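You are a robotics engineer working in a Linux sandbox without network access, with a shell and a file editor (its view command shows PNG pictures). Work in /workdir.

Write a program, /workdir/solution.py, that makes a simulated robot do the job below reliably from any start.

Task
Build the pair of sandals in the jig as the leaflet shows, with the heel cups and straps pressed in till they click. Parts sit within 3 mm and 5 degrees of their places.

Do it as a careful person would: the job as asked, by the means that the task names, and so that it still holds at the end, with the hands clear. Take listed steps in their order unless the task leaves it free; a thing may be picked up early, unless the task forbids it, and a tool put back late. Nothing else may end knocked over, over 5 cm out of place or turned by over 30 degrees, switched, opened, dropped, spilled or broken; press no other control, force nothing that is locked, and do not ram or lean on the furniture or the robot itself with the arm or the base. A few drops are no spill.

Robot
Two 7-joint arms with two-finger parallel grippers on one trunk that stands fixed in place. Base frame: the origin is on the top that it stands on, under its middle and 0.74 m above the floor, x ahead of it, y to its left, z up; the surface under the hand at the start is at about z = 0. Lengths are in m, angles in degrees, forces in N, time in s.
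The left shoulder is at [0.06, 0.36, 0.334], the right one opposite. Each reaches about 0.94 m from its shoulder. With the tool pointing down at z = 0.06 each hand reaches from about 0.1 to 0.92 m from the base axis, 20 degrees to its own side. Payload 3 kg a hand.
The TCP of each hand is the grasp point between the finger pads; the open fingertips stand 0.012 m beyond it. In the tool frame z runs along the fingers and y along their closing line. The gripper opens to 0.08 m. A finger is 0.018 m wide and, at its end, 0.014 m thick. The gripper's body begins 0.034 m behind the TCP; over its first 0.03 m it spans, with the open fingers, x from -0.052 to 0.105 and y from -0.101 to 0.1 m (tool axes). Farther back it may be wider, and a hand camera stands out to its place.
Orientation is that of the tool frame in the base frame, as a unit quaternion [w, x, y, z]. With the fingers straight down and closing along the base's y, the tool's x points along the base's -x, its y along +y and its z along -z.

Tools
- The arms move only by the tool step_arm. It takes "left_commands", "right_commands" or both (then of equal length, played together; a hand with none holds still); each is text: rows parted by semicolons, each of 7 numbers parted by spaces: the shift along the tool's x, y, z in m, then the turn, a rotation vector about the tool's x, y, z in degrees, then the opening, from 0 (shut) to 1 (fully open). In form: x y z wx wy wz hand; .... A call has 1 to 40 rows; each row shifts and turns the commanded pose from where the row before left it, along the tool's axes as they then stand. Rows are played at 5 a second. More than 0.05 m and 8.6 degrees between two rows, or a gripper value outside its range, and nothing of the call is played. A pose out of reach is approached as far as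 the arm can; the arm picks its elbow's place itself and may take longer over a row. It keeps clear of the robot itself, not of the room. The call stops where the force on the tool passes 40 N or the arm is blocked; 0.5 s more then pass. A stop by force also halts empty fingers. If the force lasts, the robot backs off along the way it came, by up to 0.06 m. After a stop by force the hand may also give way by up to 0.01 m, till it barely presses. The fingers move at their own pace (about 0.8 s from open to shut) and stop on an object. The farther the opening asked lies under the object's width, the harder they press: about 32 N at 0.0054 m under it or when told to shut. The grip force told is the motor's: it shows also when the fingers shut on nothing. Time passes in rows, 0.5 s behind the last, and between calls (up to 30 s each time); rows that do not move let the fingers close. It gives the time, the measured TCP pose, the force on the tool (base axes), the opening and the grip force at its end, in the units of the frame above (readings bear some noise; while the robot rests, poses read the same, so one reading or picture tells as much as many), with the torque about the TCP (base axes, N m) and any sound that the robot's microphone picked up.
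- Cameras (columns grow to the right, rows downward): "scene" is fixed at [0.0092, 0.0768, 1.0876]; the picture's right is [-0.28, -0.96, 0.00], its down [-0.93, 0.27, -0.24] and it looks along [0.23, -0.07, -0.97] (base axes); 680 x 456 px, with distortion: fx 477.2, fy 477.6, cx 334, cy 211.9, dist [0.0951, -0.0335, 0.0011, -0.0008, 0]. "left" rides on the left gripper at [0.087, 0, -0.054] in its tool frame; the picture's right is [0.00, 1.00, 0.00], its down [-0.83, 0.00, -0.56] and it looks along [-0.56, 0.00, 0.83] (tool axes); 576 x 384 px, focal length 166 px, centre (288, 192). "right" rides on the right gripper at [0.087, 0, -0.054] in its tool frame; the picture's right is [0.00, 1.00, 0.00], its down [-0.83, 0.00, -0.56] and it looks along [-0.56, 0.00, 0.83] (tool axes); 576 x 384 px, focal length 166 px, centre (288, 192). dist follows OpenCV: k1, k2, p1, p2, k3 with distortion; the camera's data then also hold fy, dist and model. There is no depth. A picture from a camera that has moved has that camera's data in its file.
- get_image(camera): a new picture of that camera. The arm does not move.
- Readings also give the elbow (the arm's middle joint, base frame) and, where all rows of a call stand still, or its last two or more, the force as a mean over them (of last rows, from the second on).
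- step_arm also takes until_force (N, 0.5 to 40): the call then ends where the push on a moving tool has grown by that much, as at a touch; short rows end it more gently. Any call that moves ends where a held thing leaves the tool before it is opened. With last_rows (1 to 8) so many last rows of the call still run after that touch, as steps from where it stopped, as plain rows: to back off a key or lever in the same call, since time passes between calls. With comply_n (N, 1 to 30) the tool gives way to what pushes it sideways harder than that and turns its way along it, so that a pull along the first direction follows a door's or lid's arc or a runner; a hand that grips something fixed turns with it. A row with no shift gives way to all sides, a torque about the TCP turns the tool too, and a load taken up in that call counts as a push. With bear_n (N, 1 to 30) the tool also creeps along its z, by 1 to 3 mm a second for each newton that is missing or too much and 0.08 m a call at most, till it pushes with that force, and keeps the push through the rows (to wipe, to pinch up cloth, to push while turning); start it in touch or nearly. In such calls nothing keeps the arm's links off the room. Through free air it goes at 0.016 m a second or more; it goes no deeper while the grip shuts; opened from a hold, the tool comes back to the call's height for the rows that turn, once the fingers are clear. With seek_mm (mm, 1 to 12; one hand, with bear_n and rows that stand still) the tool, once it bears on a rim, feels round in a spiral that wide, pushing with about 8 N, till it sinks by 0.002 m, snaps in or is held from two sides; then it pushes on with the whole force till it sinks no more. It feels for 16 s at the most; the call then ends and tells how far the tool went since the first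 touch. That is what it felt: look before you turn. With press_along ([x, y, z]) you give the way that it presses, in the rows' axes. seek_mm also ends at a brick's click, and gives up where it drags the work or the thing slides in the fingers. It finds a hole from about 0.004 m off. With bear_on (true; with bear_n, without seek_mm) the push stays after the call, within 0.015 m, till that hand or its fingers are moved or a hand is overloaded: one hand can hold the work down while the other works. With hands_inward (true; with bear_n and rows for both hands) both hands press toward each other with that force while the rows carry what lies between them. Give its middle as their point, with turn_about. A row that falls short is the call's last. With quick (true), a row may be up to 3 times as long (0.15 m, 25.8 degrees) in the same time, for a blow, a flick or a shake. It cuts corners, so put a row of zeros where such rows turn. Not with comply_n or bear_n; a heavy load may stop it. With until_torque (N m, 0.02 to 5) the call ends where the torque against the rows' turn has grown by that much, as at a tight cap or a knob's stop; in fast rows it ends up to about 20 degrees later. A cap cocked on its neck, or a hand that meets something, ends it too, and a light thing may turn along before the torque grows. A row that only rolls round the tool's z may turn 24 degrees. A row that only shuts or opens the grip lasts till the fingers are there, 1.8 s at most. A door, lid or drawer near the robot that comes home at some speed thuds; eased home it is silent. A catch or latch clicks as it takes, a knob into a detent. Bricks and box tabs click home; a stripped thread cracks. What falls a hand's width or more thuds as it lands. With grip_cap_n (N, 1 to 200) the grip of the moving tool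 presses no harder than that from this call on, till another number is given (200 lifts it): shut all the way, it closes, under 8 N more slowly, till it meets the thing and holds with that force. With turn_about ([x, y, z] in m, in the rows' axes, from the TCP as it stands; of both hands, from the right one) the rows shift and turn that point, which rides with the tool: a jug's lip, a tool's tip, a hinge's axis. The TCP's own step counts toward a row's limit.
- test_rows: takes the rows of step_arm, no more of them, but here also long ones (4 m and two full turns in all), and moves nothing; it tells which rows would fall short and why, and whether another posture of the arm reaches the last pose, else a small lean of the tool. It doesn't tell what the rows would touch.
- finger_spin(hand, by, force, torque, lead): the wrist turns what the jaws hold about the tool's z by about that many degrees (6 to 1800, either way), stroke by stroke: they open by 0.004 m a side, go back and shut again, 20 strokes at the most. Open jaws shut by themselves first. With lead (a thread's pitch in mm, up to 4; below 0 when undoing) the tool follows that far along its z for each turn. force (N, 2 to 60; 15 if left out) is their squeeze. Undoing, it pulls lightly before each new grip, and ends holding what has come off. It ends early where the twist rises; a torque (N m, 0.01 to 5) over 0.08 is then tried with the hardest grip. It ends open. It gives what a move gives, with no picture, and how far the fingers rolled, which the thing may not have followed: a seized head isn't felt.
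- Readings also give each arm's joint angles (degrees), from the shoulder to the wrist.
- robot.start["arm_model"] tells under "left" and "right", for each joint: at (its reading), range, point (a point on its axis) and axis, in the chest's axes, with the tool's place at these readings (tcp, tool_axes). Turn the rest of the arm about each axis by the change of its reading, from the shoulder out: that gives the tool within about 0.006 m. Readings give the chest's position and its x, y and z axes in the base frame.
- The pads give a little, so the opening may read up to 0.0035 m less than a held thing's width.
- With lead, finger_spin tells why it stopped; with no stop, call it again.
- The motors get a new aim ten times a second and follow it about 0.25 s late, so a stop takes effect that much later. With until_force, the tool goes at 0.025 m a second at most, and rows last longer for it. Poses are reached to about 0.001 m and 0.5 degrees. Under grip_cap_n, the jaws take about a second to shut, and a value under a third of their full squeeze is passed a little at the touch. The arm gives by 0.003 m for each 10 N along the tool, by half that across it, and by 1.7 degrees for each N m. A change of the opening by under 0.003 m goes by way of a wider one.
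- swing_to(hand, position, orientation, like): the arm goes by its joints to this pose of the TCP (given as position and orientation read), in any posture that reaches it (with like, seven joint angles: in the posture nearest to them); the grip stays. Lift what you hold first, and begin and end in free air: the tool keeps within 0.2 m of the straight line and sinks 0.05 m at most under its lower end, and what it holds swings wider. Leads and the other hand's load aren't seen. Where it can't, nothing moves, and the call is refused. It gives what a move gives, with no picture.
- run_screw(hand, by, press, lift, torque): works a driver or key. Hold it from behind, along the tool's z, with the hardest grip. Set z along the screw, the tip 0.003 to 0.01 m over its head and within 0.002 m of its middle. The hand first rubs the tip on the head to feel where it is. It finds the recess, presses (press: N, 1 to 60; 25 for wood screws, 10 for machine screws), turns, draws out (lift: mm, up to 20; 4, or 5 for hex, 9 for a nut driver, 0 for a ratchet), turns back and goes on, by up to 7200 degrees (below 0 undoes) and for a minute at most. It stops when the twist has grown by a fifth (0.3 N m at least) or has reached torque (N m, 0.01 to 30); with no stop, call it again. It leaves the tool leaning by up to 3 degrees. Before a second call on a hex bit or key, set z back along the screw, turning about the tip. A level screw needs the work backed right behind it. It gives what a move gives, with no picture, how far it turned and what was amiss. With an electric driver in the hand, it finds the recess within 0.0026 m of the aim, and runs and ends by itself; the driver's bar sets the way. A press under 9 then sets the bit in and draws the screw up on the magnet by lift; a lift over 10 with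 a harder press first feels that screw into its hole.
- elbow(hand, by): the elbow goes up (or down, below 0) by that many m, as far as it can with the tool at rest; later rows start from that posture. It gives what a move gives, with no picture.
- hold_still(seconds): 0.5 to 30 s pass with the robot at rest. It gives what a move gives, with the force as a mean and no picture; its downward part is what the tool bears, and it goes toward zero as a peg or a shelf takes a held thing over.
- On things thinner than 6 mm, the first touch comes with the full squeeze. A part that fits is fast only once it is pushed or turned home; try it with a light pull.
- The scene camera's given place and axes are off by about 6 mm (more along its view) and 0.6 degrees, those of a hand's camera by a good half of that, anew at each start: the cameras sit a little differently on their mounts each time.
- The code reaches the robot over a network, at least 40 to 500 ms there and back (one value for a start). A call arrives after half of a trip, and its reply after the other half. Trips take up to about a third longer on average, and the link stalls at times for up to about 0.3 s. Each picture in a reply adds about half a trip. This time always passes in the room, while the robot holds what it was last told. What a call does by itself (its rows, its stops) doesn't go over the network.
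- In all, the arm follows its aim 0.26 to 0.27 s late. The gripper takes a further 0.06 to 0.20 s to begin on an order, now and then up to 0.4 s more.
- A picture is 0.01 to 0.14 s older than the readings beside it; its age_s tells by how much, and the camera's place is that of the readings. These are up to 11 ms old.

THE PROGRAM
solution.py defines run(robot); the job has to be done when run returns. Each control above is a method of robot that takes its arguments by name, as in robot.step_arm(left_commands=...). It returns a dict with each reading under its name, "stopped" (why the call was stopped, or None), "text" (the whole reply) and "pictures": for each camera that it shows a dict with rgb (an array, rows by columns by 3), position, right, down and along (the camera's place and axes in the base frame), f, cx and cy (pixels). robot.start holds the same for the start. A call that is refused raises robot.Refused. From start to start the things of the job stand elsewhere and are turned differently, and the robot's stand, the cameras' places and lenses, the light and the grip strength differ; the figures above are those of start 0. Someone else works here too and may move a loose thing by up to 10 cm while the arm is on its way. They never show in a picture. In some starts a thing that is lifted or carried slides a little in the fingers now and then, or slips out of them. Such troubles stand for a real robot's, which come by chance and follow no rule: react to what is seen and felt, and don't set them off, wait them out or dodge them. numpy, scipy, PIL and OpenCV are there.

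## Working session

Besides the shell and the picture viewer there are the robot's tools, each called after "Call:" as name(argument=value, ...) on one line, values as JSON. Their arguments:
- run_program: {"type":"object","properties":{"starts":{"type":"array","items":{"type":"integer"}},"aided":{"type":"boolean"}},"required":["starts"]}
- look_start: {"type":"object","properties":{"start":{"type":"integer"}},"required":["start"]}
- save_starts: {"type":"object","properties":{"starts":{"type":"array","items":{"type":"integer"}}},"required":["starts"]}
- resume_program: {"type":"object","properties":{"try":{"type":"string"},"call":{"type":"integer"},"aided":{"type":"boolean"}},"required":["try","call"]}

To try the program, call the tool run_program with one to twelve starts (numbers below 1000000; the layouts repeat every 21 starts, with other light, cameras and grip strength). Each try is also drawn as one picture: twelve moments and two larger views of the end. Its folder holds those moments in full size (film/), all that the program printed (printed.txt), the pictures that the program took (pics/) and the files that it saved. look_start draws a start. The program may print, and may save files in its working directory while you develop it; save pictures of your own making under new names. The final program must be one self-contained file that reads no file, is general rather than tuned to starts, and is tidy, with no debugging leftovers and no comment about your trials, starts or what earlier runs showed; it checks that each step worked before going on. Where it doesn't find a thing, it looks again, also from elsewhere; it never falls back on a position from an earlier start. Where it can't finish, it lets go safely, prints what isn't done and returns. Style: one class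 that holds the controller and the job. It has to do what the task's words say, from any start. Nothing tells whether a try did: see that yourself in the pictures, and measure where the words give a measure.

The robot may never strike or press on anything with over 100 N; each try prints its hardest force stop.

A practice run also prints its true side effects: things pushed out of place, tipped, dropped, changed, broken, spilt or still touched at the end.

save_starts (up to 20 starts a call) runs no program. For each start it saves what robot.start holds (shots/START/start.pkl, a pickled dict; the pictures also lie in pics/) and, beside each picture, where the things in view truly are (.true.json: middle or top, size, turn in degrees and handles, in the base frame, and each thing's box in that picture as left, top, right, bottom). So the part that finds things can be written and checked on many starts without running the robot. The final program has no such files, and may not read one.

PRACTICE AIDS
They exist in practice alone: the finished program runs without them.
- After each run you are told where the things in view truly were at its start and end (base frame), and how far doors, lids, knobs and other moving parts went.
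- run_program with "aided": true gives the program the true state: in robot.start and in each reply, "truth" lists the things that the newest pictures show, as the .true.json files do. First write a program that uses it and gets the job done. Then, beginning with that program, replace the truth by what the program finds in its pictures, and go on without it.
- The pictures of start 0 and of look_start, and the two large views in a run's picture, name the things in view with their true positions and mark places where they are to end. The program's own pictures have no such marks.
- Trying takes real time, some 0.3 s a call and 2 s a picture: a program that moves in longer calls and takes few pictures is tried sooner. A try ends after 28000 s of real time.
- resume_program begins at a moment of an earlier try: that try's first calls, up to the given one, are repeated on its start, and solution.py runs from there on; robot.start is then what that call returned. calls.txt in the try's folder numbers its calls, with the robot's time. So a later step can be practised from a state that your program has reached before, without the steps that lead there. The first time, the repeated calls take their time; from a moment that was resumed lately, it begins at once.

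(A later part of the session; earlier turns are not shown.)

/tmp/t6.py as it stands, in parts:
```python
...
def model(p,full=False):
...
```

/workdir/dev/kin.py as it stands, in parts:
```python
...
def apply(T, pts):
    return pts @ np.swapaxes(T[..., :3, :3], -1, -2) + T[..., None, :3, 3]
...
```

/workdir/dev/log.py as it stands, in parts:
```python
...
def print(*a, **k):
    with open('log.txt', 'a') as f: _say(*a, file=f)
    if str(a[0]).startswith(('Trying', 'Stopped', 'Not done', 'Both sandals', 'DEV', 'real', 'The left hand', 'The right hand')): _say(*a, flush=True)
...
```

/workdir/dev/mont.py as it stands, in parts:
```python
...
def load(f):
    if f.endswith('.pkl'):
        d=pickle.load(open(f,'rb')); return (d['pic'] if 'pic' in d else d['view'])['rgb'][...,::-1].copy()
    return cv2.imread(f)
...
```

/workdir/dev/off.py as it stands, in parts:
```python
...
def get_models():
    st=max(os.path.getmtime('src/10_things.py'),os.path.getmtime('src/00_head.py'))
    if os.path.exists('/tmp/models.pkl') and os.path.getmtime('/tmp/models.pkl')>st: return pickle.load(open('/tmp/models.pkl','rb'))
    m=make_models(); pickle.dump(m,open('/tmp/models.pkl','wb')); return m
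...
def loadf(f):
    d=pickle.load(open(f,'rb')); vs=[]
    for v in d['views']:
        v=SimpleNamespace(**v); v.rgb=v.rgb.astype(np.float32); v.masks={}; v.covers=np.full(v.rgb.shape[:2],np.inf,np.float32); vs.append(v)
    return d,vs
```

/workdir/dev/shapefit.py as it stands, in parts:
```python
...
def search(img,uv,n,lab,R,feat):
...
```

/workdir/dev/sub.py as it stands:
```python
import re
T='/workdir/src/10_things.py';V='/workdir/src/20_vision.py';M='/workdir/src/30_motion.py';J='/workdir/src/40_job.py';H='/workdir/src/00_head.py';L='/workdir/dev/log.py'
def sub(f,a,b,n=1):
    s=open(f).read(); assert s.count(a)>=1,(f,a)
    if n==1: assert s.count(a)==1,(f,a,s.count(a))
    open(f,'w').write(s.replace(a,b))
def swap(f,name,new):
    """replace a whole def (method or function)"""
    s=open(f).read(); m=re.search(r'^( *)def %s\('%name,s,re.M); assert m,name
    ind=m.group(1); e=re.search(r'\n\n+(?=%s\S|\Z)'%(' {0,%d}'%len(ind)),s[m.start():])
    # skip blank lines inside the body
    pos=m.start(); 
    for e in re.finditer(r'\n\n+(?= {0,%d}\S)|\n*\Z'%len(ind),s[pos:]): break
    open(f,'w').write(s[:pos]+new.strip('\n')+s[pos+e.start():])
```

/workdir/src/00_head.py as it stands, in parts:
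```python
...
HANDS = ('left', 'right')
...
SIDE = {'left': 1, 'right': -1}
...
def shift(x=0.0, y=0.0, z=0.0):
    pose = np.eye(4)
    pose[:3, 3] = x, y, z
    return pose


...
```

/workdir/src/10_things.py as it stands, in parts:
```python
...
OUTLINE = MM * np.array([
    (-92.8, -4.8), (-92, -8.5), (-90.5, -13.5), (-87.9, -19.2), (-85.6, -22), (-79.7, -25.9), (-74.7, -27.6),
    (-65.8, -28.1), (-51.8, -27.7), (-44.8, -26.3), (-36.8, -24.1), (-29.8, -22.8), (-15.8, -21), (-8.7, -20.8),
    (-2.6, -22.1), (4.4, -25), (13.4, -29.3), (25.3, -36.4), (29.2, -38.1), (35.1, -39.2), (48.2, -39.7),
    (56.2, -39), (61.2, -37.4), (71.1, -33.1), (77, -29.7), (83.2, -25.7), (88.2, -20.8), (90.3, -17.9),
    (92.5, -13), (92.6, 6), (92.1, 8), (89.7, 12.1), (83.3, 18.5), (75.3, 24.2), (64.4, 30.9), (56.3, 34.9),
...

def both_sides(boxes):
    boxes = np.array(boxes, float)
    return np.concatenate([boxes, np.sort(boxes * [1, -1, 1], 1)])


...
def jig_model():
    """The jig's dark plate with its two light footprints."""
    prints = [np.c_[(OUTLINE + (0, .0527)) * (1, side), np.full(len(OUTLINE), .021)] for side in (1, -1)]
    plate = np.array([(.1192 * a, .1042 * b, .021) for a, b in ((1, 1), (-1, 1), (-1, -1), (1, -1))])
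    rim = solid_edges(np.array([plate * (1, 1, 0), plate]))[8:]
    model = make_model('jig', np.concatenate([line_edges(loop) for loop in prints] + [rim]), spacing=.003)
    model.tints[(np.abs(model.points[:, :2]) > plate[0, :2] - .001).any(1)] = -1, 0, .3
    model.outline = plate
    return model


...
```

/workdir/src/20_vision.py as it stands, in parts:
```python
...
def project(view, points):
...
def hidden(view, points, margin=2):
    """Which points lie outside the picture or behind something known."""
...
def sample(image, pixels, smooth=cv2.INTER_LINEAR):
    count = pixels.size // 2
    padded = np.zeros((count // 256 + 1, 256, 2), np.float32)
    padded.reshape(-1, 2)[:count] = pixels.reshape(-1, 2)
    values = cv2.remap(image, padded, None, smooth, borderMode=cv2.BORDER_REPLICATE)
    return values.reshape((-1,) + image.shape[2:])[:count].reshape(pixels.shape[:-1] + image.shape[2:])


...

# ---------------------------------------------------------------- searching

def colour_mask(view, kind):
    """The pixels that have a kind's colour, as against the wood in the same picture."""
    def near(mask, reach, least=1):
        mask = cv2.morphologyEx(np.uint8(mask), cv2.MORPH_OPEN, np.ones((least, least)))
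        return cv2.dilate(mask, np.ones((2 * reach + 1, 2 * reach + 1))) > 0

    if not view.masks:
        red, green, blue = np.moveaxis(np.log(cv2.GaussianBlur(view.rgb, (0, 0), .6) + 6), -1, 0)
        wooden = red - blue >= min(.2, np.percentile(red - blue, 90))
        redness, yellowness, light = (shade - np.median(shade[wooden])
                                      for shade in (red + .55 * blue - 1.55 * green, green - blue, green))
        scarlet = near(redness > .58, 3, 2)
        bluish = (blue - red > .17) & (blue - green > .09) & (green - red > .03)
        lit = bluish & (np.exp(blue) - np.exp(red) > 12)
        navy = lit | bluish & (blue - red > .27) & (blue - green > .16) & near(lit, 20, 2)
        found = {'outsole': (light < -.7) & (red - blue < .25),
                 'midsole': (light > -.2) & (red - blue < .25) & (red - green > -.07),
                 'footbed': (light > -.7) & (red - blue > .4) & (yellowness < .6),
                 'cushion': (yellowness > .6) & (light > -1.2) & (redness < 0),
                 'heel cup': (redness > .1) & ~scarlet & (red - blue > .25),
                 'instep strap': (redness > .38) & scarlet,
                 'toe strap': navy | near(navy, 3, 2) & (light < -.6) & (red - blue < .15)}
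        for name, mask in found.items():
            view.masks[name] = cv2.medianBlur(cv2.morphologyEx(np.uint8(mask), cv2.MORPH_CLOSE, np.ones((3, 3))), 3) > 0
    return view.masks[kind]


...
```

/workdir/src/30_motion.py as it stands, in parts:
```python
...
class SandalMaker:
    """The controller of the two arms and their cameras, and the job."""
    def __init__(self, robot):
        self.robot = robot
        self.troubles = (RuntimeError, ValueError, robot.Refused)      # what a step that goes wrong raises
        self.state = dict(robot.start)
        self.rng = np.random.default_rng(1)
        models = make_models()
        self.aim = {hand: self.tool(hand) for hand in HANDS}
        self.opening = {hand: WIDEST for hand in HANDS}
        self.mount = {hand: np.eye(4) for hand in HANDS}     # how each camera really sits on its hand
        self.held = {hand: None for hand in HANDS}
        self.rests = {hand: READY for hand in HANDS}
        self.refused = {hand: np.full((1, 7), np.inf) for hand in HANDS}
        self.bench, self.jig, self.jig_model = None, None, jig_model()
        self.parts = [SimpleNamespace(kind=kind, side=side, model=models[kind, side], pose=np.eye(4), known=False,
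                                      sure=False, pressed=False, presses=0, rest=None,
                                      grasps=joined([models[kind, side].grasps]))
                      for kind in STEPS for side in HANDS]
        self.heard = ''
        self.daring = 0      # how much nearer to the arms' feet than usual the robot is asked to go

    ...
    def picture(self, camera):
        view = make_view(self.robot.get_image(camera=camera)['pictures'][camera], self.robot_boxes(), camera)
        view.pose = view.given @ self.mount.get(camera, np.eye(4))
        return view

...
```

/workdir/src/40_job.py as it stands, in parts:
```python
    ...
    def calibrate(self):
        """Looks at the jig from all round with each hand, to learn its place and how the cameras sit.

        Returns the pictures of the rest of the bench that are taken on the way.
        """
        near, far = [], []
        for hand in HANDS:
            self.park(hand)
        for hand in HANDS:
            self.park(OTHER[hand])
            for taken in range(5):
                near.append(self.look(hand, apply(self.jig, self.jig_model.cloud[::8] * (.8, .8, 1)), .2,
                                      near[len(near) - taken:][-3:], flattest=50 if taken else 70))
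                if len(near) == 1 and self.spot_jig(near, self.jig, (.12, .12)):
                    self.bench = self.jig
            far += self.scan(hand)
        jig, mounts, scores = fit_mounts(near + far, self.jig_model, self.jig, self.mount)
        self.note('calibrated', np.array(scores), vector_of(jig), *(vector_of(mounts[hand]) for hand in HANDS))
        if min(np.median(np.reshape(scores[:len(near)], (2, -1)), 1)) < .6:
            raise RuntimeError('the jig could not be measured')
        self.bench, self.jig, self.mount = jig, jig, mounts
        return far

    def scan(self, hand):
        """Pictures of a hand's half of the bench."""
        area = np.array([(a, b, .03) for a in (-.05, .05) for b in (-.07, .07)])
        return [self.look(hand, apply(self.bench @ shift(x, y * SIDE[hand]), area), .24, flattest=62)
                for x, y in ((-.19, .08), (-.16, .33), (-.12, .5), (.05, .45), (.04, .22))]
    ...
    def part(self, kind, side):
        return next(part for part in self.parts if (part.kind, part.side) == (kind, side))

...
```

Call:
run_program(starts=[50,60,105,119,121,108,115,136,111,122], aided=true)

```text
start 50: the program ran to its end; ended at 72 s after 49 calls; force stops 0; side effects: none; picture: runs/039_start50/film.png
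truly, at the start (base frame, m): left sandal outsole middle [0.412, 0.365, 0.02], turned 0.0 degrees; left sandal midsole middle [0.412, 0.17, 0.022], turned 0.0 degrees; left sandal footbed middle [0.412, 0.268, 0.02], turned 0.0 degrees; heel cushion middle [0.252, 0.145, 0.021], turned -90.0 degrees; right sandal outsole middle [0.412, -0.385, 0.02], turned 0.0 degrees; right sandal midsole middle [0.412, -0.19, 0.022], turned 0.0 degrees; right sandal footbed middle [0.412, -0.288, 0.02], turned 0.0 degrees; heel cushion middle [0.252, -0.165, 0.021], turned -90.0 degrees; heel cup middle [0.169, -0.01, 0.025], turned -167.0 degrees; instep strap middle [0.174, 0.193, 0.01], turned -74.0 degrees; toe strap middle [0.243, 0.427, 0.023], turned 93.0 degrees; heel cup middle [0.188, -0.289, 0.025], turned 19.0 degrees; instep strap middle [0.189, -0.147, 0.03], turned -130.0 degrees; toe strap middle [0.242, -0.484, 0.023], turned 118.0 degrees; sandal leaflet middle [0.637, -0.01, 0.133], turned -90.0 degrees; sandal jig middle [0.367, -0.01, 0.03], turned -90.0 degrees
truly, at the end (base frame, m): left sandal outsole middle [0.412, 0.365, 0.02], turned 0.0 degrees; left sandal midsole middle [0.412, 0.17, 0.022], turned 0.0 degrees; left sandal footbed middle [0.412, 0.268, 0.02], turned 0.0 degrees; heel cushion middle [0.252, 0.145, 0.021], turned -90.0 degrees; right sandal outsole middle [0.412, -0.385, 0.02], turned 0.0 degrees; right sandal midsole middle [0.412, -0.19, 0.022], turned 0.0 degrees; right sandal footbed middle [0.412, -0.288, 0.02], turned 0.0 degrees; heel cushion middle [0.252, -0.165, 0.021], turned -90.0 degrees; heel cup middle [0.169, -0.01, 0.025], turned -167.0 degrees; instep strap middle [0.174, 0.193, 0.01], turned -74.0 degrees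; toe strap middle [0.243, 0.427, 0.023], turned 93.0 degrees; heel cup middle [0.188, -0.289, 0.025], turned 19.0 degrees; instep strap middle [0.189, -0.147, 0.03], turned -130.0 degrees; toe strap middle [0.242, -0.484, 0.023], turned 118.0 degrees; sandal leaflet middle [0.637, -0.01, 0.133], turned -90.0 degrees; sandal jig middle [0.367, -0.01, 0.03], turned -90.0 degrees
DEV STOP saved
real 106 s, cpu 7 s

start 60: the program ran to its end; ended at 73 s after 50 calls; force stops 0; side effects: none; picture: runs/039_start60/film.png
truly, at the start (base frame, m): left sandal outsole middle [0.412, 0.265, 0.02], turned 0.0 degrees; left sandal midsole middle [0.412, 0.07, 0.022], turned 0.0 degrees; left sandal footbed middle [0.412, 0.168, 0.02], turned 0.0 degrees; heel cushion middle [0.252, 0.045, 0.021], turned -90.0 degrees; right sandal outsole middle [0.412, -0.486, 0.02], turned 0.0 degrees; right sandal midsole middle [0.412, -0.291, 0.022], turned 0.0 degrees; right sandal footbed middle [0.412, -0.388, 0.02], turned 0.0 degrees; heel cushion middle [0.252, -0.265, 0.021], turned -90.0 degrees; heel cup middle [0.174, -0.158, 0.025], turned 162.0 degrees; instep strap middle [0.228, 0.341, 0.011], turned 79.0 degrees; toe strap middle [0.349, 0.346, 0.023], turned 119.0 degrees; heel cup middle [0.179, -0.085, 0.025], turned -106.0 degrees; instep strap middle [0.306, -0.567, 0.015], turned 111.0 degrees; sandal leaflet middle [0.641, -0.003, 0.133], turned -89.0 degrees
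truly, at the end (base frame, m): left sandal outsole middle [0.412, 0.265, 0.02], turned 0.0 degrees; left sandal midsole middle [0.412, 0.07, 0.022], turned 0.0 degrees; left sandal footbed middle [0.412, 0.168, 0.02], turned 0.0 degrees; heel cushion middle [0.252, 0.045, 0.021], turned -90.0 degrees; right sandal outsole middle [0.412, -0.486, 0.02], turned 0.0 degrees; right sandal midsole middle [0.412, -0.291, 0.022], turned 0.0 degrees; right sandal footbed middle [0.412, -0.388, 0.02], turned 0.0 degrees; heel cushion middle [0.252, -0.265, 0.021], turned -90.0 degrees; heel cup middle [0.174, -0.158, 0.025], turned 162.0 degrees; instep strap middle [0.228, 0.341, 0.011], turned 79.0 degrees; toe strap middle [0.349, 0.346, 0.023], turned 119.0 degrees; heel cup middle [0.179, -0.085, 0.025], turned -106.0 degrees; instep strap middle [0.306, -0.567, 0.015], turned 111.0 degrees; toe strap middle [0.136, -0.517, 0.01], turned 97.0 degrees; sandal jig middle [0.367, -0.11, 0.03], turned -90.0 degrees; sandal board middle [0.367, -0.11, 0.015], turned -90.0 degrees
DEV STOP saved
real 109 s, cpu 6 s

start 105: the program ran to its end; ended at 72 s after 49 calls; force stops 0; side effects: none; picture: runs/039_start105/film.png
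truly, at the start (base frame, m): left sandal outsole middle [0.412, 0.265, 0.02], turned 0.0 degrees; left sandal midsole middle [0.412, 0.07, 0.022], turned 0.0 degrees; left sandal footbed middle [0.412, 0.168, 0.02], turned 0.0 degrees; heel cushion middle [0.252, 0.045, 0.021], turned -90.0 degrees; right sandal outsole middle [0.412, -0.485, 0.02], turned 0.0 degrees; right sandal midsole middle [0.412, -0.29, 0.022], turned 0.0 degrees; right sandal footbed middle [0.412, -0.388, 0.02], turned 0.0 degrees; heel cushion middle [0.252, -0.265, 0.021], turned -90.0 degrees; heel cup middle [0.185, 0.177, 0.025], turned -174.0 degrees; instep strap middle [0.166, 0.259, 0.01], turned -130.0 degrees; toe strap middle [0.436, 0.333, 0.023], turned 83.0 degrees; heel cup middle [0.193, -0.343, 0.027], turned 108.0 degrees; instep strap middle [0.193, -0.194, 0.015], turned 0.0 degrees; toe strap middle [0.383, -0.574, 0.023], turned 6.0 degrees; sandal leaflet middle [0.642, -0.104, 0.133], turned -91.0 degrees; sandal jig middle [0.367, -0.11, 0.03], turned -90.0 degrees
truly, at the end (base frame, m): left sandal outsole middle [0.412, 0.265, 0.02], turned 0.0 degrees; left sandal midsole middle [0.412, 0.07, 0.022], turned 0.0 degrees; left sandal footbed middle [0.412, 0.168, 0.02], turned 0.0 degrees; heel cushion middle [0.252, 0.045, 0.021], turned -90.0 degrees; right sandal outsole middle [0.412, -0.485, 0.02], turned 0.0 degrees; right sandal midsole middle [0.412, -0.29, 0.022], turned 0.0 degrees; right sandal footbed middle [0.412, -0.388, 0.02], turned 0.0 degrees; heel cushion middle [0.252, -0.265, 0.021], turned -90.0 degrees; heel cup middle [0.185, 0.177, 0.025], turned -174.0 degrees; instep strap middle [0.166, 0.259, 0.01], turned -130.0 degrees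; toe strap middle [0.436, 0.333, 0.023], turned 83.0 degrees; heel cup middle [0.193, -0.343, 0.027], turned 108.0 degrees; instep strap middle [0.193, -0.194, 0.015], turned 0.0 degrees; toe strap middle [0.383, -0.574, 0.023], turned 6.0 degrees; sandal jig middle [0.367, -0.11, 0.03], turned -90.0 degrees; sandal board middle [0.367, -0.11, 0.015], turned -90.0 degrees
DEV STOP saved
real 106 s, cpu 7 s

start 119: the program ran to its end; ended at 67 s after 49 calls; force stops 0; side effects: none; picture: runs/039_start119/film.png
truly, at the start (base frame, m): left sandal outsole middle [0.412, 0.265, 0.02], turned 0.0 degrees; left sandal midsole middle [0.412, 0.07, 0.022], turned 0.0 degrees; left sandal footbed middle [0.412, 0.168, 0.02], turned 0.0 degrees; heel cushion middle [0.252, 0.045, 0.021], turned -90.0 degrees; right sandal outsole middle [0.412, -0.485, 0.02], turned 0.0 degrees; right sandal midsole middle [0.412, -0.29, 0.022], turned 0.0 degrees; right sandal footbed middle [0.412, -0.388, 0.02], turned 0.0 degrees; heel cushion middle [0.252, -0.265, 0.021], turned -90.0 degrees; heel cup middle [0.152, 0.081, 0.025], turned -148.0 degrees; instep strap middle [0.183, -0.071, 0.01], turned -86.0 degrees; toe strap middle [0.214, 0.355, 0.023], turned 114.0 degrees; heel cup middle [0.194, -0.202, 0.025], turned 142.0 degrees; instep strap middle [0.239, -0.565, 0.03], turned -41.0 degrees; toe strap middle [0.178, -0.544, 0.023], turned 11.0 degrees; sandal leaflet middle [0.637, -0.11, 0.133], turned -90.0 degrees; sandal jig middle [0.367, -0.11, 0.03], turned -90.0 degrees
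truly, at the end (base frame, m): left sandal outsole middle [0.412, 0.265, 0.02], turned 0.0 degrees; left sandal midsole middle [0.412, 0.07, 0.022], turned 0.0 degrees; left sandal footbed middle [0.412, 0.168, 0.02], turned 0.0 degrees; heel cushion middle [0.252, 0.045, 0.021], turned -90.0 degrees; right sandal outsole middle [0.412, -0.485, 0.02], turned 0.0 degrees; right sandal midsole middle [0.412, -0.29, 0.022], turned 0.0 degrees; right sandal footbed middle [0.412, -0.388, 0.02], turned 0.0 degrees; heel cushion middle [0.252, -0.265, 0.021], turned -90.0 degrees; heel cup middle [0.152, 0.081, 0.025], turned -148.0 degrees; instep strap middle [0.183, -0.071, 0.01], turned -86.0 degrees; toe strap middle [0.214, 0.355, 0.023], turned 114.0 degrees; heel cup middle [0.194, -0.202, 0.025], turned 142.0 degrees; instep strap middle [0.239, -0.565, 0.03], turned -41.0 degrees; toe strap middle [0.178, -0.544, 0.023], turned 11.0 degrees; sandal jig middle [0.367, -0.11, 0.03], turned -90.0 degrees; sandal board middle [0.367, -0.11, 0.015], turned -90.0 degrees
DEV STOP saved
real 103 s, cpu 7 s

start 121: the program ran to its end; ended at 81 s after 52 calls; force stops 0; side effects: none; picture: runs/039_start121/film.png
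truly, at the start (base frame, m): left sandal outsole middle [0.412, 0.415, 0.02], turned 0.0 degrees; left sandal midsole middle [0.412, 0.22, 0.022], turned 0.0 degrees; left sandal footbed middle [0.412, 0.318, 0.02], turned 0.0 degrees; heel cushion middle [0.252, 0.195, 0.021], turned -90.0 degrees; right sandal outsole middle [0.412, -0.335, 0.02], turned 0.0 degrees; right sandal midsole middle [0.412, -0.14, 0.022], turned 0.0 degrees; right sandal footbed middle [0.412, -0.238, 0.02], turned 0.0 degrees; heel cushion middle [0.252, -0.115, 0.021], turned -90.0 degrees; heel cup middle [0.176, 0.157, 0.025], turned 166.0 degrees; instep strap middle [0.165, 0.058, 0.01], turned 87.0 degrees; toe strap middle [0.183, 0.383, 0.023], turned 34.0 degrees; heel cup middle [0.443, -0.416, 0.025], turned 113.0 degrees; instep strap middle [0.224, -0.395, 0.011], turned -122.0 degrees; toe strap middle [0.149, -0.164, 0.023], turned -54.0 degrees; sandal leaflet middle [0.641, -0.013, 0.133], turned -88.0 degrees
truly, at the end (base frame, m): left sandal outsole middle [0.412, 0.415, 0.02], turned 0.0 degrees; left sandal midsole middle [0.412, 0.22, 0.022], turned 0.0 degrees; left sandal footbed middle [0.412, 0.318, 0.02], turned 0.0 degrees; heel cushion middle [0.252, 0.195, 0.021], turned -90.0 degrees; right sandal outsole middle [0.412, -0.335, 0.02], turned 0.0 degrees; right sandal midsole middle [0.412, -0.14, 0.022], turned 0.0 degrees; right sandal footbed middle [0.412, -0.238, 0.02], turned 0.0 degrees; heel cushion middle [0.252, -0.115, 0.021], turned -90.0 degrees; heel cup middle [0.176, 0.157, 0.025], turned 166.0 degrees; instep strap middle [0.165, 0.058, 0.01], turned 87.0 degrees; toe strap middle [0.183, 0.383, 0.023], turned 34.0 degrees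; heel cup middle [0.443, -0.416, 0.025], turned 113.0 degrees; instep strap middle [0.224, -0.395, 0.011], turned -122.0 degrees; toe strap middle [0.149, -0.164, 0.023], turned -54.0 degrees; sandal leaflet middle [0.641, -0.013, 0.133], turned -88.0 degrees; sandal jig middle [0.367, 0.04, 0.03], turned -90.0 degrees
DEV STOP saved
real 119 s, cpu 7 s

start 108: the program ran to its end; ended at 78 s after 51 calls; force stops 0; side effects: none; picture: runs/039_start108/film.png
truly, at the start (base frame, m): left sandal outsole middle [0.412, 0.265, 0.02], turned 0.0 degrees; left sandal midsole middle [0.412, 0.07, 0.022], turned 0.0 degrees; left sandal footbed middle [0.412, 0.168, 0.02], turned 0.0 degrees; heel cushion middle [0.252, 0.045, 0.021], turned -90.0 degrees; right sandal outsole middle [0.412, -0.485, 0.02], turned 0.0 degrees; right sandal midsole middle [0.412, -0.29, 0.022], turned 0.0 degrees; right sandal footbed middle [0.412, -0.388, 0.02], turned 0.0 degrees; heel cushion middle [0.252, -0.265, 0.021], turned -90.0 degrees; heel cup middle [0.167, -0.132, 0.025], turned -92.0 degrees; instep strap middle [0.174, -0.032, 0.01], turned 102.0 degrees; toe strap middle [0.199, 0.341, 0.023], turned 157.0 degrees; heel cup middle [0.197, -0.573, 0.025], turned -69.0 degrees; instep strap middle [0.132, -0.176, 0.01], turned -7.0 degrees; sandal leaflet middle [0.637, -0.11, 0.133], turned -90.0 degrees; sandal jig middle [0.367, -0.11, 0.03], turned -90.0 degrees; sandal board middle [0.367, -0.11, 0.015], turned -90.0 degrees
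truly, at the end (base frame, m): left sandal outsole middle [0.412, 0.265, 0.02], turned 0.0 degrees; left sandal midsole middle [0.412, 0.07, 0.022], turned 0.0 degrees; left sandal footbed middle [0.412, 0.168, 0.02], turned 0.0 degrees; heel cushion middle [0.252, 0.045, 0.021], turned -90.0 degrees; right sandal outsole middle [0.412, -0.485, 0.02], turned 0.0 degrees; right sandal midsole middle [0.412, -0.29, 0.022], turned 0.0 degrees; right sandal footbed middle [0.412, -0.388, 0.02], turned 0.0 degrees; heel cushion middle [0.252, -0.265, 0.021], turned -90.0 degrees; heel cup middle [0.167, -0.132, 0.025], turned -92.0 degrees; instep strap middle [0.174, -0.032, 0.01], turned 102.0 degrees; toe strap middle [0.199, 0.341, 0.023], turned 157.0 degrees; heel cup middle [0.197, -0.573, 0.025], turned -69.0 degrees; instep strap middle [0.132, -0.176, 0.01], turned -7.0 degrees; toe strap middle [0.147, -0.451, 0.023], turned 121.0 degrees; sandal jig middle [0.367, -0.11, 0.03], turned -90.0 degrees; sandal board middle [0.367, -0.11, 0.015], turned -90.0 degrees
DEV STOP saved
real 111 s, cpu 7 s

start 115: the program ran to its end; ended at 68 s after 48 calls; force stops 0; side effects: none; picture: runs/039_start115/film.png
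truly, at the start (base frame, m): left sandal outsole middle [0.412, 0.265, 0.02], turned 0.0 degrees; left sandal midsole middle [0.412, 0.07, 0.022], turned 0.0 degrees; left sandal footbed middle [0.412, 0.168, 0.02], turned 0.0 degrees; heel cushion middle [0.252, 0.045, 0.021], turned -90.0 degrees; right sandal outsole middle [0.412, -0.486, 0.02], turned 0.0 degrees; right sandal midsole middle [0.412, -0.291, 0.022], turned 0.0 degrees; right sandal footbed middle [0.412, -0.388, 0.02], turned 0.0 degrees; heel cushion middle [0.252, -0.265, 0.021], turned -90.0 degrees; heel cup middle [0.175, 0.179, 0.025], turned -90.0 degrees; instep strap middle [0.167, 0.037, 0.01], turned -15.0 degrees; toe strap middle [0.176, 0.285, 0.01], turned -85.0 degrees; heel cup middle [0.153, -0.095, 0.025], turned -85.0 degrees; instep strap middle [0.253, -0.591, 0.01], turned 121.0 degrees; sandal leaflet middle [0.637, -0.11, 0.133], turned -90.0 degrees; sandal jig middle [0.367, -0.11, 0.03], turned -90.0 degrees; sandal board middle [0.367, -0.11, 0.015], turned -90.0 degrees
truly, at the end (base frame, m): left sandal outsole middle [0.412, 0.265, 0.02], turned 0.0 degrees; left sandal midsole middle [0.412, 0.07, 0.022], turned 0.0 degrees; left sandal footbed middle [0.412, 0.168, 0.02], turned 0.0 degrees; heel cushion middle [0.252, 0.045, 0.021], turned -90.0 degrees; right sandal outsole middle [0.412, -0.486, 0.02], turned 0.0 degrees; right sandal midsole middle [0.412, -0.291, 0.022], turned 0.0 degrees; right sandal footbed middle [0.412, -0.388, 0.02], turned 0.0 degrees; heel cushion middle [0.252, -0.265, 0.021], turned -90.0 degrees; heel cup middle [0.175, 0.179, 0.025], turned -90.0 degrees; instep strap middle [0.167, 0.037, 0.01], turned -15.0 degrees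; toe strap middle [0.176, 0.285, 0.01], turned -85.0 degrees; heel cup middle [0.153, -0.095, 0.025], turned -85.0 degrees; sandal jig middle [0.367, -0.11, 0.03], turned -90.0 degrees; sandal board middle [0.367, -0.11, 0.015], turned -90.0 degrees; sandal leaflet middle [0.637, -0.11, 0.133], turned -90.0 degrees
DEV STOP saved
real 105 s, cpu 7 s

start 136: the program ran to its end; ended at 76 s after 50 calls; force stops 0; side effects: none; picture: runs/039_start136/film.png
truly, at the start (base frame, m): left sandal outsole middle [0.412, 0.265, 0.02], turned 0.0 degrees; left sandal midsole middle [0.412, 0.07, 0.022], turned 0.0 degrees; left sandal footbed middle [0.412, 0.168, 0.02], turned 0.0 degrees; heel cushion middle [0.252, 0.045, 0.021], turned -90.0 degrees; right sandal outsole middle [0.412, -0.485, 0.02], turned 0.0 degrees; right sandal midsole middle [0.412, -0.29, 0.022], turned 0.0 degrees; right sandal footbed middle [0.412, -0.388, 0.02], turned 0.0 degrees; heel cushion middle [0.252, -0.265, 0.021], turned -90.0 degrees; heel cup middle [0.175, 0.179, 0.025], turned -90.0 degrees; instep strap middle [0.167, 0.037, 0.01], turned -15.0 degrees; toe strap middle [0.176, 0.285, 0.01], turned -85.0 degrees; heel cup middle [0.153, -0.095, 0.025], turned -85.0 degrees; instep strap middle [0.253, -0.591, 0.01], turned 121.0 degrees; sandal leaflet middle [0.637, -0.11, 0.133], turned -90.0 degrees; sandal jig middle [0.367, -0.11, 0.03], turned -90.0 degrees; sandal board middle [0.367, -0.11, 0.015], turned -90.0 degrees
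truly, at the end (base frame, m): left sandal outsole middle [0.412, 0.265, 0.02], turned 0.0 degrees; left sandal midsole middle [0.412, 0.07, 0.022], turned 0.0 degrees; left sandal footbed middle [0.412, 0.168, 0.02], turned 0.0 degrees; heel cushion middle [0.252, 0.045, 0.021], turned -90.0 degrees; right sandal outsole middle [0.412, -0.485, 0.02], turned 0.0 degrees; right sandal midsole middle [0.412, -0.29, 0.022], turned 0.0 degrees; right sandal footbed middle [0.412, -0.388, 0.02], turned 0.0 degrees; heel cushion middle [0.252, -0.265, 0.021], turned -90.0 degrees; heel cup middle [0.175, 0.179, 0.025], turned -90.0 degrees; instep strap middle [0.167, 0.037, 0.01], turned -15.0 degrees; toe strap middle [0.176, 0.285, 0.01], turned -85.0 degrees; heel cup middle [0.153, -0.095, 0.025], turned -85.0 degrees; sandal jig middle [0.367, -0.11, 0.03], turned -90.0 degrees; sandal board middle [0.367, -0.11, 0.015], turned -90.0 degrees; sandal leaflet middle [0.637, -0.11, 0.133], turned -90.0 degrees
DEV STOP saved
real 105 s, cpu 7 s

start 111: the program ran to its end; ended at 75 s after 46 calls; force stops 0; side effects: none; picture: runs/039_start111/film.png
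truly, at the start (base frame, m): left sandal outsole middle [0.412, 0.365, 0.02], turned 0.0 degrees; left sandal midsole middle [0.412, 0.17, 0.022], turned 0.0 degrees; left sandal footbed middle [0.412, 0.268, 0.02], turned 0.0 degrees; heel cushion middle [0.252, 0.145, 0.021], turned -90.0 degrees; right sandal outsole middle [0.412, -0.385, 0.02], turned 0.0 degrees; right sandal midsole middle [0.412, -0.19, 0.022], turned 0.0 degrees; right sandal footbed middle [0.412, -0.288, 0.02], turned 0.0 degrees; heel cushion middle [0.252, -0.165, 0.021], turned -90.0 degrees; heel cup middle [0.186, 0.309, 0.025], turned -50.0 degrees; instep strap middle [0.202, 0.019, 0.03], turned 178.0 degrees; toe strap middle [0.185, 0.146, 0.024], turned -131.0 degrees; heel cup middle [0.182, -0.176, 0.025], turned -149.0 degrees; instep strap middle [0.325, -0.489, 0.01], turned 105.0 degrees; toe strap middle [0.166, -0.437, 0.023], turned 57.0 degrees; sandal leaflet middle [0.637, -0.01, 0.133], turned -90.0 degrees
truly, at the end (base frame, m): left sandal outsole middle [0.412, 0.365, 0.02], turned 0.0 degrees; left sandal midsole middle [0.412, 0.17, 0.022], turned 0.0 degrees; left sandal footbed middle [0.412, 0.268, 0.02], turned 0.0 degrees; heel cushion middle [0.252, 0.145, 0.021], turned -90.0 degrees; right sandal outsole middle [0.412, -0.385, 0.02], turned 0.0 degrees; right sandal midsole middle [0.412, -0.19, 0.022], turned 0.0 degrees; right sandal footbed middle [0.412, -0.288, 0.02], turned 0.0 degrees; heel cushion middle [0.252, -0.165, 0.021], turned -90.0 degrees; heel cup middle [0.186, 0.309, 0.025], turned -50.0 degrees; instep strap middle [0.202, 0.019, 0.03], turned 178.0 degrees; toe strap middle [0.185, 0.146, 0.024], turned -131.0 degrees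; heel cup middle [0.182, -0.176, 0.025], turned -149.0 degrees; instep strap middle [0.325, -0.489, 0.01], turned 105.0 degrees; toe strap middle [0.166, -0.437, 0.023], turned 57.0 degrees; sandal leaflet middle [0.637, -0.01, 0.133], turned -90.0 degrees; sandal jig middle [0.367, -0.01, 0.03], turned -90.0 degrees
DEV STOP saved
real 104 s, cpu 7 s

start 122: the program ran to its end; ended at 79 s after 48 calls; force stops 0; side effects: none; picture: runs/039_start122/film.png
truly, at the start (base frame, m): left sandal outsole middle [0.412, 0.265, 0.02], turned 0.0 degrees; left sandal midsole middle [0.412, 0.07, 0.022], turned 0.0 degrees; left sandal footbed middle [0.412, 0.168, 0.02], turned 0.0 degrees; heel cushion middle [0.252, 0.045, 0.021], turned -90.0 degrees; right sandal outsole middle [0.412, -0.486, 0.02], turned 0.0 degrees; right sandal midsole middle [0.412, -0.291, 0.022], turned 0.0 degrees; right sandal footbed middle [0.412, -0.388, 0.02], turned 0.0 degrees; heel cushion middle [0.252, -0.265, 0.021], turned -90.0 degrees; heel cup middle [0.205, -0.167, 0.028], turned -178.0 degrees; instep strap middle [0.14, 0.024, 0.01], turned -41.0 degrees; toe strap middle [0.155, 0.187, 0.023], turned 124.0 degrees; heel cup middle [0.414, -0.581, 0.025], turned 161.0 degrees; instep strap middle [0.276, -0.589, 0.01], turned 114.0 degrees; sandal leaflet middle [0.643, -0.097, 0.133], turned -89.0 degrees; sandal jig middle [0.367, -0.11, 0.03], turned -90.0 degrees; sandal board middle [0.367, -0.11, 0.015], turned -90.0 degrees
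truly, at the end (base frame, m): left sandal outsole middle [0.412, 0.265, 0.02], turned 0.0 degrees; left sandal midsole middle [0.412, 0.07, 0.022], turned 0.0 degrees; left sandal footbed middle [0.412, 0.168, 0.02], turned 0.0 degrees; heel cushion middle [0.252, 0.045, 0.021], turned -90.0 degrees; right sandal outsole middle [0.412, -0.486, 0.02], turned 0.0 degrees; right sandal midsole middle [0.412, -0.291, 0.022], turned 0.0 degrees; right sandal footbed middle [0.412, -0.388, 0.02], turned 0.0 degrees; heel cushion middle [0.252, -0.265, 0.021], turned -90.0 degrees; heel cup middle [0.205, -0.167, 0.028], turned -178.0 degrees; instep strap middle [0.14, 0.024, 0.01], turned -41.0 degrees; toe strap middle [0.155, 0.187, 0.023], turned 124.0 degrees; heel cup middle [0.414, -0.581, 0.025], turned 161.0 degrees; instep strap middle [0.276, -0.589, 0.01], turned 114.0 degrees; toe strap middle [0.169, -0.466, 0.01], turned 72.0 degrees; sandal jig middle [0.367, -0.11, 0.03], turned -90.0 degrees; sandal board middle [0.367, -0.11, 0.015], turned -90.0 degrees
DEV STOP saved
real 110 s, cpu 7 s
```

```bash
cd /workdir && nproc && export OMP_NUM_THREADS=1 OPENBLAS_NUM_THREADS=1 && cat >> dev/off.py <<'EOF'
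def loadcal(f):
    d,vs=loadf(f)
    return d,vs[:10],vs[10:]
EOF
cat > /tmp/w2.py <<'EOF'
exec(open('dev/off.py').read())
ms=get_models()
prints=np.array([np.r_[(p*(.6,.5)+(0,.0527))*(1,s),.021] for p in OUTLINE for s in (1,-1)])
def col(v,pts):
    ok=~hidden(v,pts)
    if ok.sum()<10: return None
    l=np.log(np.median(sample(v.rgb,project(v,pts))[ok],0)+6); return np.array([l[0]-l[2],l[0]-l[1],np.exp(l[1])-6])
for f in sorted(glob.glob('runs/039_*/cal.pkl')):
    d,near,far=loadcal(f)
    for h in HANDS:
        c=np.array([x for v in near if v.hand==h and (x:=col(v,apply(d['jig'],prints))) is not None])
        out='%s %s jig %s sd %s'%(f[9:17],h[0],np.median(c,0),c.std(0))
        for kind,y,z in (('midsole',.1805,.017),('footbed',.278,.017),('outsole',.3755,.017)):
            m=np.array([x for v in near+far for s in HANDS if v.hand==h and (x:=col(v,apply(d['jig']@shift(.045,y*SIDE[s],z),ms[kind,s].inside))) is not None])
            out+=' %s %s'%(kind[:3],np.median(m,0)-np.r_[np.median(c,0)[:2],0])
        print(out)
EOF
python3 /tmp/w2.py
```

```text
2
start105 l jig [  0.11   0.01 108.56] sd [ 0.    0.   10.53] mid [  0.06   0.08 152.47] foo [  0.66   0.27 114.41] out [ 0.04  0.08 16.35]
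start105 r jig [  0.08  -0.   113.83] sd [ 0.    0.   10.36] mid [  0.06   0.09 161.18] foo [  0.65   0.28 118.94] out [ 0.02  0.08 19.55]
start108 l jig [ -0.07  -0.11 104.6 ] sd [0.01 0.01 6.83] mid [  0.06   0.09 170.84] foo [  0.68   0.3  121.95] out [ 0.03  0.07 17.06]
start108 r jig [  0.1    0.   114.47] sd [ 0.01  0.   10.86] mid [  0.06   0.08 169.43] foo [  0.63   0.27 115.88] out [ 0.01  0.07 18.87]
start111 l jig [  0.01  -0.06 100.32] sd [ 0.01  0.   13.55] mid [  0.08   0.1  162.82] foo [  0.68   0.29 119.44] out [ 0.    0.07 16.23]
start111 r jig [ -0.01  -0.07 112.06] sd [ 0.    0.   10.59] mid [  0.08   0.1  145.34] foo [  0.71   0.31 101.83] out [ 0.01  0.06 12.22]
start115 l jig [  0.02  -0.04 123.45] sd [0.   0.01 9.4 ] mid [  0.08   0.1  170.11] foo [  0.61   0.26 134.29] out [ 0.02  0.07 17.11]
start115 r jig [ -0.11  -0.11 140.51] sd [ 0.    0.01 14.94] mid [  0.07   0.09 184.22] foo [  0.62   0.26 143.94] out [-0.01  0.05 24.5 ]
start119 l jig [  0.04  -0.   116.97] sd [0.   0.   5.82] mid [  0.07   0.09 176.25] foo [  0.64   0.26 135.67] out [ 0.02  0.07 19.41]
start119 r jig [ -0.14  -0.1  115.39] sd [ 0.    0.01 13.74] mid [  0.08   0.09 183.96] foo [  0.64   0.28 128.24] out [-0.01  0.06 15.76]
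start121 l jig [ -0.02  -0.06 154.42] sd [ 0.    0.01 15.09] mid [  0.07   0.09 199.85] foo [  0.66   0.28 147.84] out [-0.    0.06 26.26]
start121 r jig [ -0.01  -0.07 145.66] sd [ 0.    0.01 10.25] mid [  0.06   0.08 190.78] foo [  0.61   0.25 138.26] out [ 0.01  0.05 17.66]
start122 l jig [  0.1   -0.02 112.08] sd [ 0.    0.   15.42] mid [  0.05   0.08 176.04] foo [  0.66   0.27 127.1 ] out [ 0.01  0.07 15.29]
start122 r jig [  0.02  -0.07 120.04] sd [ 0.01  0.   10.45] mid [  0.05   0.08 177.43] foo [  0.63   0.26 129.22] out [ 0.02  0.07 17.85]
start136 l jig [ -0.09  -0.12 122.57] sd [ 0.01  0.   10.8 ] mid [  0.09   0.1  182.56] foo [  0.64   0.29 139.85] out [-0.    0.05 18.64]
start136 r jig [ -0.12  -0.13 137.01] sd [ 0.    0.01 14.16] mid [  0.09   0.11 183.06] foo [  0.6    0.27 145.91] out [-0.04  0.05 21.56]
start50/ l jig [ -0.02  -0.06 124.1 ] sd [0.   0.   9.58] mid [  0.08   0.09 171.4 ] foo [  0.65   0.27 135.55] out [-0.01  0.05 18.73]
start50/ r jig [ -0.22  -0.19 117.29] sd [ 0.    0.01 10.32] mid [  0.08   0.1  164.16] foo [  0.67   0.29 112.35] out [-0.05  0.03 15.54]
start60/ l jig [  0.15   0.02 101.28] sd [0.01 0.   9.27] mid [  0.05   0.08 160.09] foo [  0.62   0.26 124.08] out [ 0.03  0.09 15.41]
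start60/ r jig [  0.19   0.05 119.01] sd [0.   0.   8.19] mid [  0.05   0.08 173.12] foo [  0.6    0.25 133.19] out [ 0.09  0.11 20.88]
```

```bash
cd /workdir && export OMP_NUM_THREADS=1 OPENBLAS_NUM_THREADS=1 && cat > /tmp/e4.py <<'EOF'
exec(open('/workdir/dev/sub.py').read())
sub(T,"""

def both_sides(boxes):""","""PRINT_COLOUR = np.array([113, 120, 114])      # of the jig's footprints, in white light


def both_sides(boxes):""".replace("PRINT","PRINT",1).join(["",""]) if False else """PRINT_COLOUR = np.array([113, 120, 114])      # of the jig's footprints, in white light


def both_sides(boxes):""")
sub(T,"""    model.outline = plate
""","""    model.outline = plate
    model.inside = np.vstack([(loop + loop.mean(0)) / 2 for loop in prints])
""")
sub(V,"""

# ---------------------------------------------------------------- searching
""",'''

def white_balance(views, model, jig):
    """The gains that take the colour cast out of one camera's views of the empty jig."""
    points = apply(jig, model.inside)
    colours = np.vstack([sample(view.rgb, project(view, points))[~hidden(view, points)] for view in views]) + 1
    return np.median(PRINT_COLOUR / colours * colours.mean(1, keepdims=True), 0) / PRINT_COLOUR.mean()


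# ---------------------------------------------------------------- searching
''')
sub(V,"(red - blue < .25) & (red - green > -.07)","(red - blue < .28) & (red - green > -.03)")
sub(M,"""        self.held = {hand: None for hand in HANDS}
""","""        self.gains = {hand: np.ones(3) for hand in HANDS}    # each camera's white balance
        self.held = {hand: None for hand in HANDS}
""")
sub(M,"""        view.pose = view.given @ self.mount.get(camera, np.eye(4))
""","""        if camera in HANDS:
            view.pose = view.given @ self.mount[camera]
            view.rgb *= self.gains[camera]
""")
sub(J,"""        self.bench, self.jig, self.mount = jig, jig, mounts
        return far
""","""        self.bench, self.jig, self.mount = jig, jig, mounts
        for hand in HANDS:
            self.gains[hand] = white_balance([view for view in near if view.hand == hand], self.jig_model, jig)
        for view in far:
            view.rgb *= self.gains[view.hand]
        return far
""")
sub(J,"to learn its place and how the cameras sit.","to learn its place and how the cameras sit and see.")
EOF
python3 /tmp/e4.py; grep -n -B3 -A4 "^PRINT_COLOUR\|outline.*PRINT" src/10_things.py | cut -c1-140
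cat > dev/findall.py <<'EOF'
exec(open('dev/off.py').read())
ms=get_models(); make_models=lambda: ms
WB=int(sys.argv[1])
for f in sorted(glob.glob('runs/039_*/cal.pkl')):
    d,near,far=loadcal(f); t=time.time()
    s=SandalMaker(SimpleNamespace(start=pickle.load(open('shots/0/start.pkl','rb'))))
    s.bench=s.jig=d['jig']; sc={}
    s.note=lambda *a,part=None,fit=None: sc.__setitem__((part.kind,part.side),fit.score)
    if WB:
        g={h:white_balance([v for v in near if v.hand==h],s.jig_model,s.jig) for h in HANDS}
        for v in far: v.rgb*=g[v.hand]
    for p in sorted(s.parts,key=lambda p:p.kind=='heel cup'): s.search(p,far)
    print(f[9:17],' '.join('%s %.2f%s'%(p.kind[:3],sc.get((p.kind,p.side),0),' ' if p.known else '!') for p in s.parts),'%.0fs'%(time.time()-t),flush=True)
EOF
(timeout 560 python3 dev/findall.py 0 > /tmp/wb0.txt 2>&1 &) ; timeout 560 python3 dev/findall.py 1 > /tmp/wb1.txt 2>&1; sleep 15; cat /tmp/wb0.txt; echo; cat /tmp/wb1.txt
```

```text
27-TINTS = {'jig': (.4, .4, .4), 'outsole': (-.4, -.4, -.4), 'midsole': (0, .3, .8), 'footbed': (1, .2, -.8),
28-         'cushion': (.5, .5, -1), 'heel cup': (.75, -2.4, 1.05), 'instep strap': (1, -.8, -.2),
29-         'toe strap': (-1, .2, .8)}    # the colour weights that fall across each thing's outline
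30:PRINT_COLOUR = np.array([113, 120, 114])      # of the jig's footprints, in white light
31-
32-
33-def both_sides(boxes):
34-    boxes = np.array(boxes, float)
Traceback (most recent call last):
  File "/workdir/dev/findall.py", line 6, in <module>
    s=SandalMaker(SimpleNamespace(start=pickle.load(open('shots/0/start.pkl','rb'))))
  File "<string>", line 949, in __init__
AttributeError: 'types.SimpleNamespace' object has no attribute 'Refused'

Traceback (most recent call last):
  File "/workdir/dev/findall.py", line 6, in <module>
    s=SandalMaker(SimpleNamespace(start=pickle.load(open('shots/0/start.pkl','rb'))))
  File "<string>", line 949, in __init__
AttributeError: 'types.SimpleNamespace' object has no attribute 'Refused'
```

```bash
cd /workdir && export OMP_NUM_THREADS=1 OPENBLAS_NUM_THREADS=1 && sed -i "s/SimpleNamespace(start=pickle/SimpleNamespace(Refused=KeyError,start=pickle/" dev/findall.py dev/off.py
(timeout 560 python3 dev/findall.py 0 > /tmp/wb0.txt 2>&1 &) ; timeout 560 python3 dev/findall.py 1 > /tmp/wb1.txt 2>&1; sleep 15; cat /tmp/wb0.txt; echo; cat /tmp/wb1.txt
```

```text
start105 out 0.78  out 0.89  mid 0.86  mid 0.95  foo 0.84  foo 0.92  cus 0.77  cus 0.84  hee 0.84  hee 0.72  ins 0.73  ins 0.63  toe 0.74  toe 0.84  14s
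start108 out 0.77  out 0.88  mid 0.88  mid 0.94  foo 0.88  foo 0.92  cus 0.73  cus 0.81  hee 0.86  hee 0.76  ins 0.73  ins 0.71  toe 0.72  toe 0.79  12s
start111 out 0.91  out 0.87  mid 0.93  mid 0.96  foo 0.90  foo 0.86  cus 0.80  cus 0.79  hee 0.86  hee 0.85  ins 0.86  ins 0.82  toe 0.81  toe 0.87  11s
start115 out 0.79  out 0.82  mid 0.94  mid 0.92  foo 0.91  foo 0.92  cus 0.78  cus 0.82  hee 0.83  hee 0.83  ins 0.84  ins 0.78  toe 0.79  toe 0.66  12s
start119 out 0.85  out 0.86  mid 0.93  mid 0.94  foo 0.90  foo 0.90  cus 0.78  cus 0.79  hee 0.84  hee 0.85  ins 0.62  ins 0.64  toe 0.76  toe 0.80  12s
start121 out 0.91  out 0.85  mid 0.96  mid 0.92  foo 0.92  foo 0.91  cus 0.81  cus 0.81  hee 0.86  hee 0.83  ins 0.73  ins 0.81  toe 0.81  toe 0.71  11s
start122 out 0.61  out 0.87  mid 0.82  mid 0.92  foo 0.83  foo 0.90  cus 0.74  cus 0.80  hee 0.80  hee 0.85  ins 0.68  ins 0.82  toe 0.72  toe 0.76  14s
start136 out 0.73  out 0.82  mid 0.89  mid 0.85  foo 0.79  foo 0.87  cus 0.77  cus 0.79  hee 0.81  hee 0.76  ins 0.82  ins 0.75  toe 0.78  toe 0.73  12s
start50/ out 0.86  out 0.72  mid 0.95  mid 0.26! foo 0.83  foo 0.84  cus 0.82  cus 0.79  hee 0.78  hee 0.81  ins 0.72  ins 0.77  toe 0.78  toe 0.79  18s
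start60/ out 0.73  out 0.86  mid 0.88  mid 0.89  foo 0.86  foo 0.88  cus 0.74  cus 0.82  hee 0.80  hee 0.82  ins 0.64  ins 0.73  toe 0.76  toe 0.55  14s

start105 out 0.79  out 0.89  mid 0.86  mid 0.95  foo 0.83  foo 0.92  cus 0.77  cus 0.84  hee 0.84  hee 0.73  ins 0.77  ins 0.65  toe 0.77  toe 0.84  13s
start108 out 0.77  out 0.88  mid 0.88  mid 0.94  foo 0.88  foo 0.92  cus 0.74  cus 0.81  hee 0.86  hee 0.76  ins 0.75  ins 0.68  toe 0.77  toe 0.68  13s
start111 out 0.91  out 0.87  mid 0.93  mid 0.96  foo 0.90  foo 0.86  cus 0.80  cus 0.79  hee 0.86  hee 0.85  ins 0.86  ins 0.82  toe 0.81  toe 0.87  11s
start115 out 0.79  out 0.82  mid 0.94  mid 0.92  foo 0.91  foo 0.92  cus 0.78  cus 0.82  hee 0.83  hee 0.83  ins 0.84  ins 0.78  toe 0.79  toe 0.68  12s
start119 out 0.85  out 0.86  mid 0.93  mid 0.94  foo 0.90  foo 0.90  cus 0.82  cus 0.74  hee 0.84  hee 0.85  ins 0.62  ins 0.81  toe 0.79  toe 0.81  12s
start121 out 0.91  out 0.85  mid 0.96  mid 0.93  foo 0.92  foo 0.91  cus 0.81  cus 0.83  hee 0.86  hee 0.83  ins 0.72  ins 0.81  toe 0.80  toe 0.70  12s
start122 out 0.62  out 0.87  mid 0.83  mid 0.92  foo 0.83  foo 0.90  cus 0.78  cus 0.80  hee 0.80  hee 0.85  ins 0.82  ins 0.41! toe 0.75  toe 0.75  14s
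start136 out 0.73  out 0.82  mid 0.89  mid 0.85  foo 0.78  foo 0.87  cus 0.78  cus 0.79  hee 0.81  hee 0.76  ins 0.81  ins 0.75  toe 0.75  toe 0.68  13s
start50/ out 0.86  out 0.73  mid 0.95  mid 0.82  foo 0.83  foo 0.84  cus 0.82  cus 0.79  hee 0.82  hee 0.82  ins 0.71  ins 0.75  toe 0.75  toe 0.79  12s
start60/ out 0.73  out 0.86  mid 0.89  mid 0.89  foo 0.86  foo 0.88  cus 0.74  cus 0.81  hee 0.80  hee 0.81  ins 0.67  ins 0.74  toe 0.79  toe 0.72  14s
```

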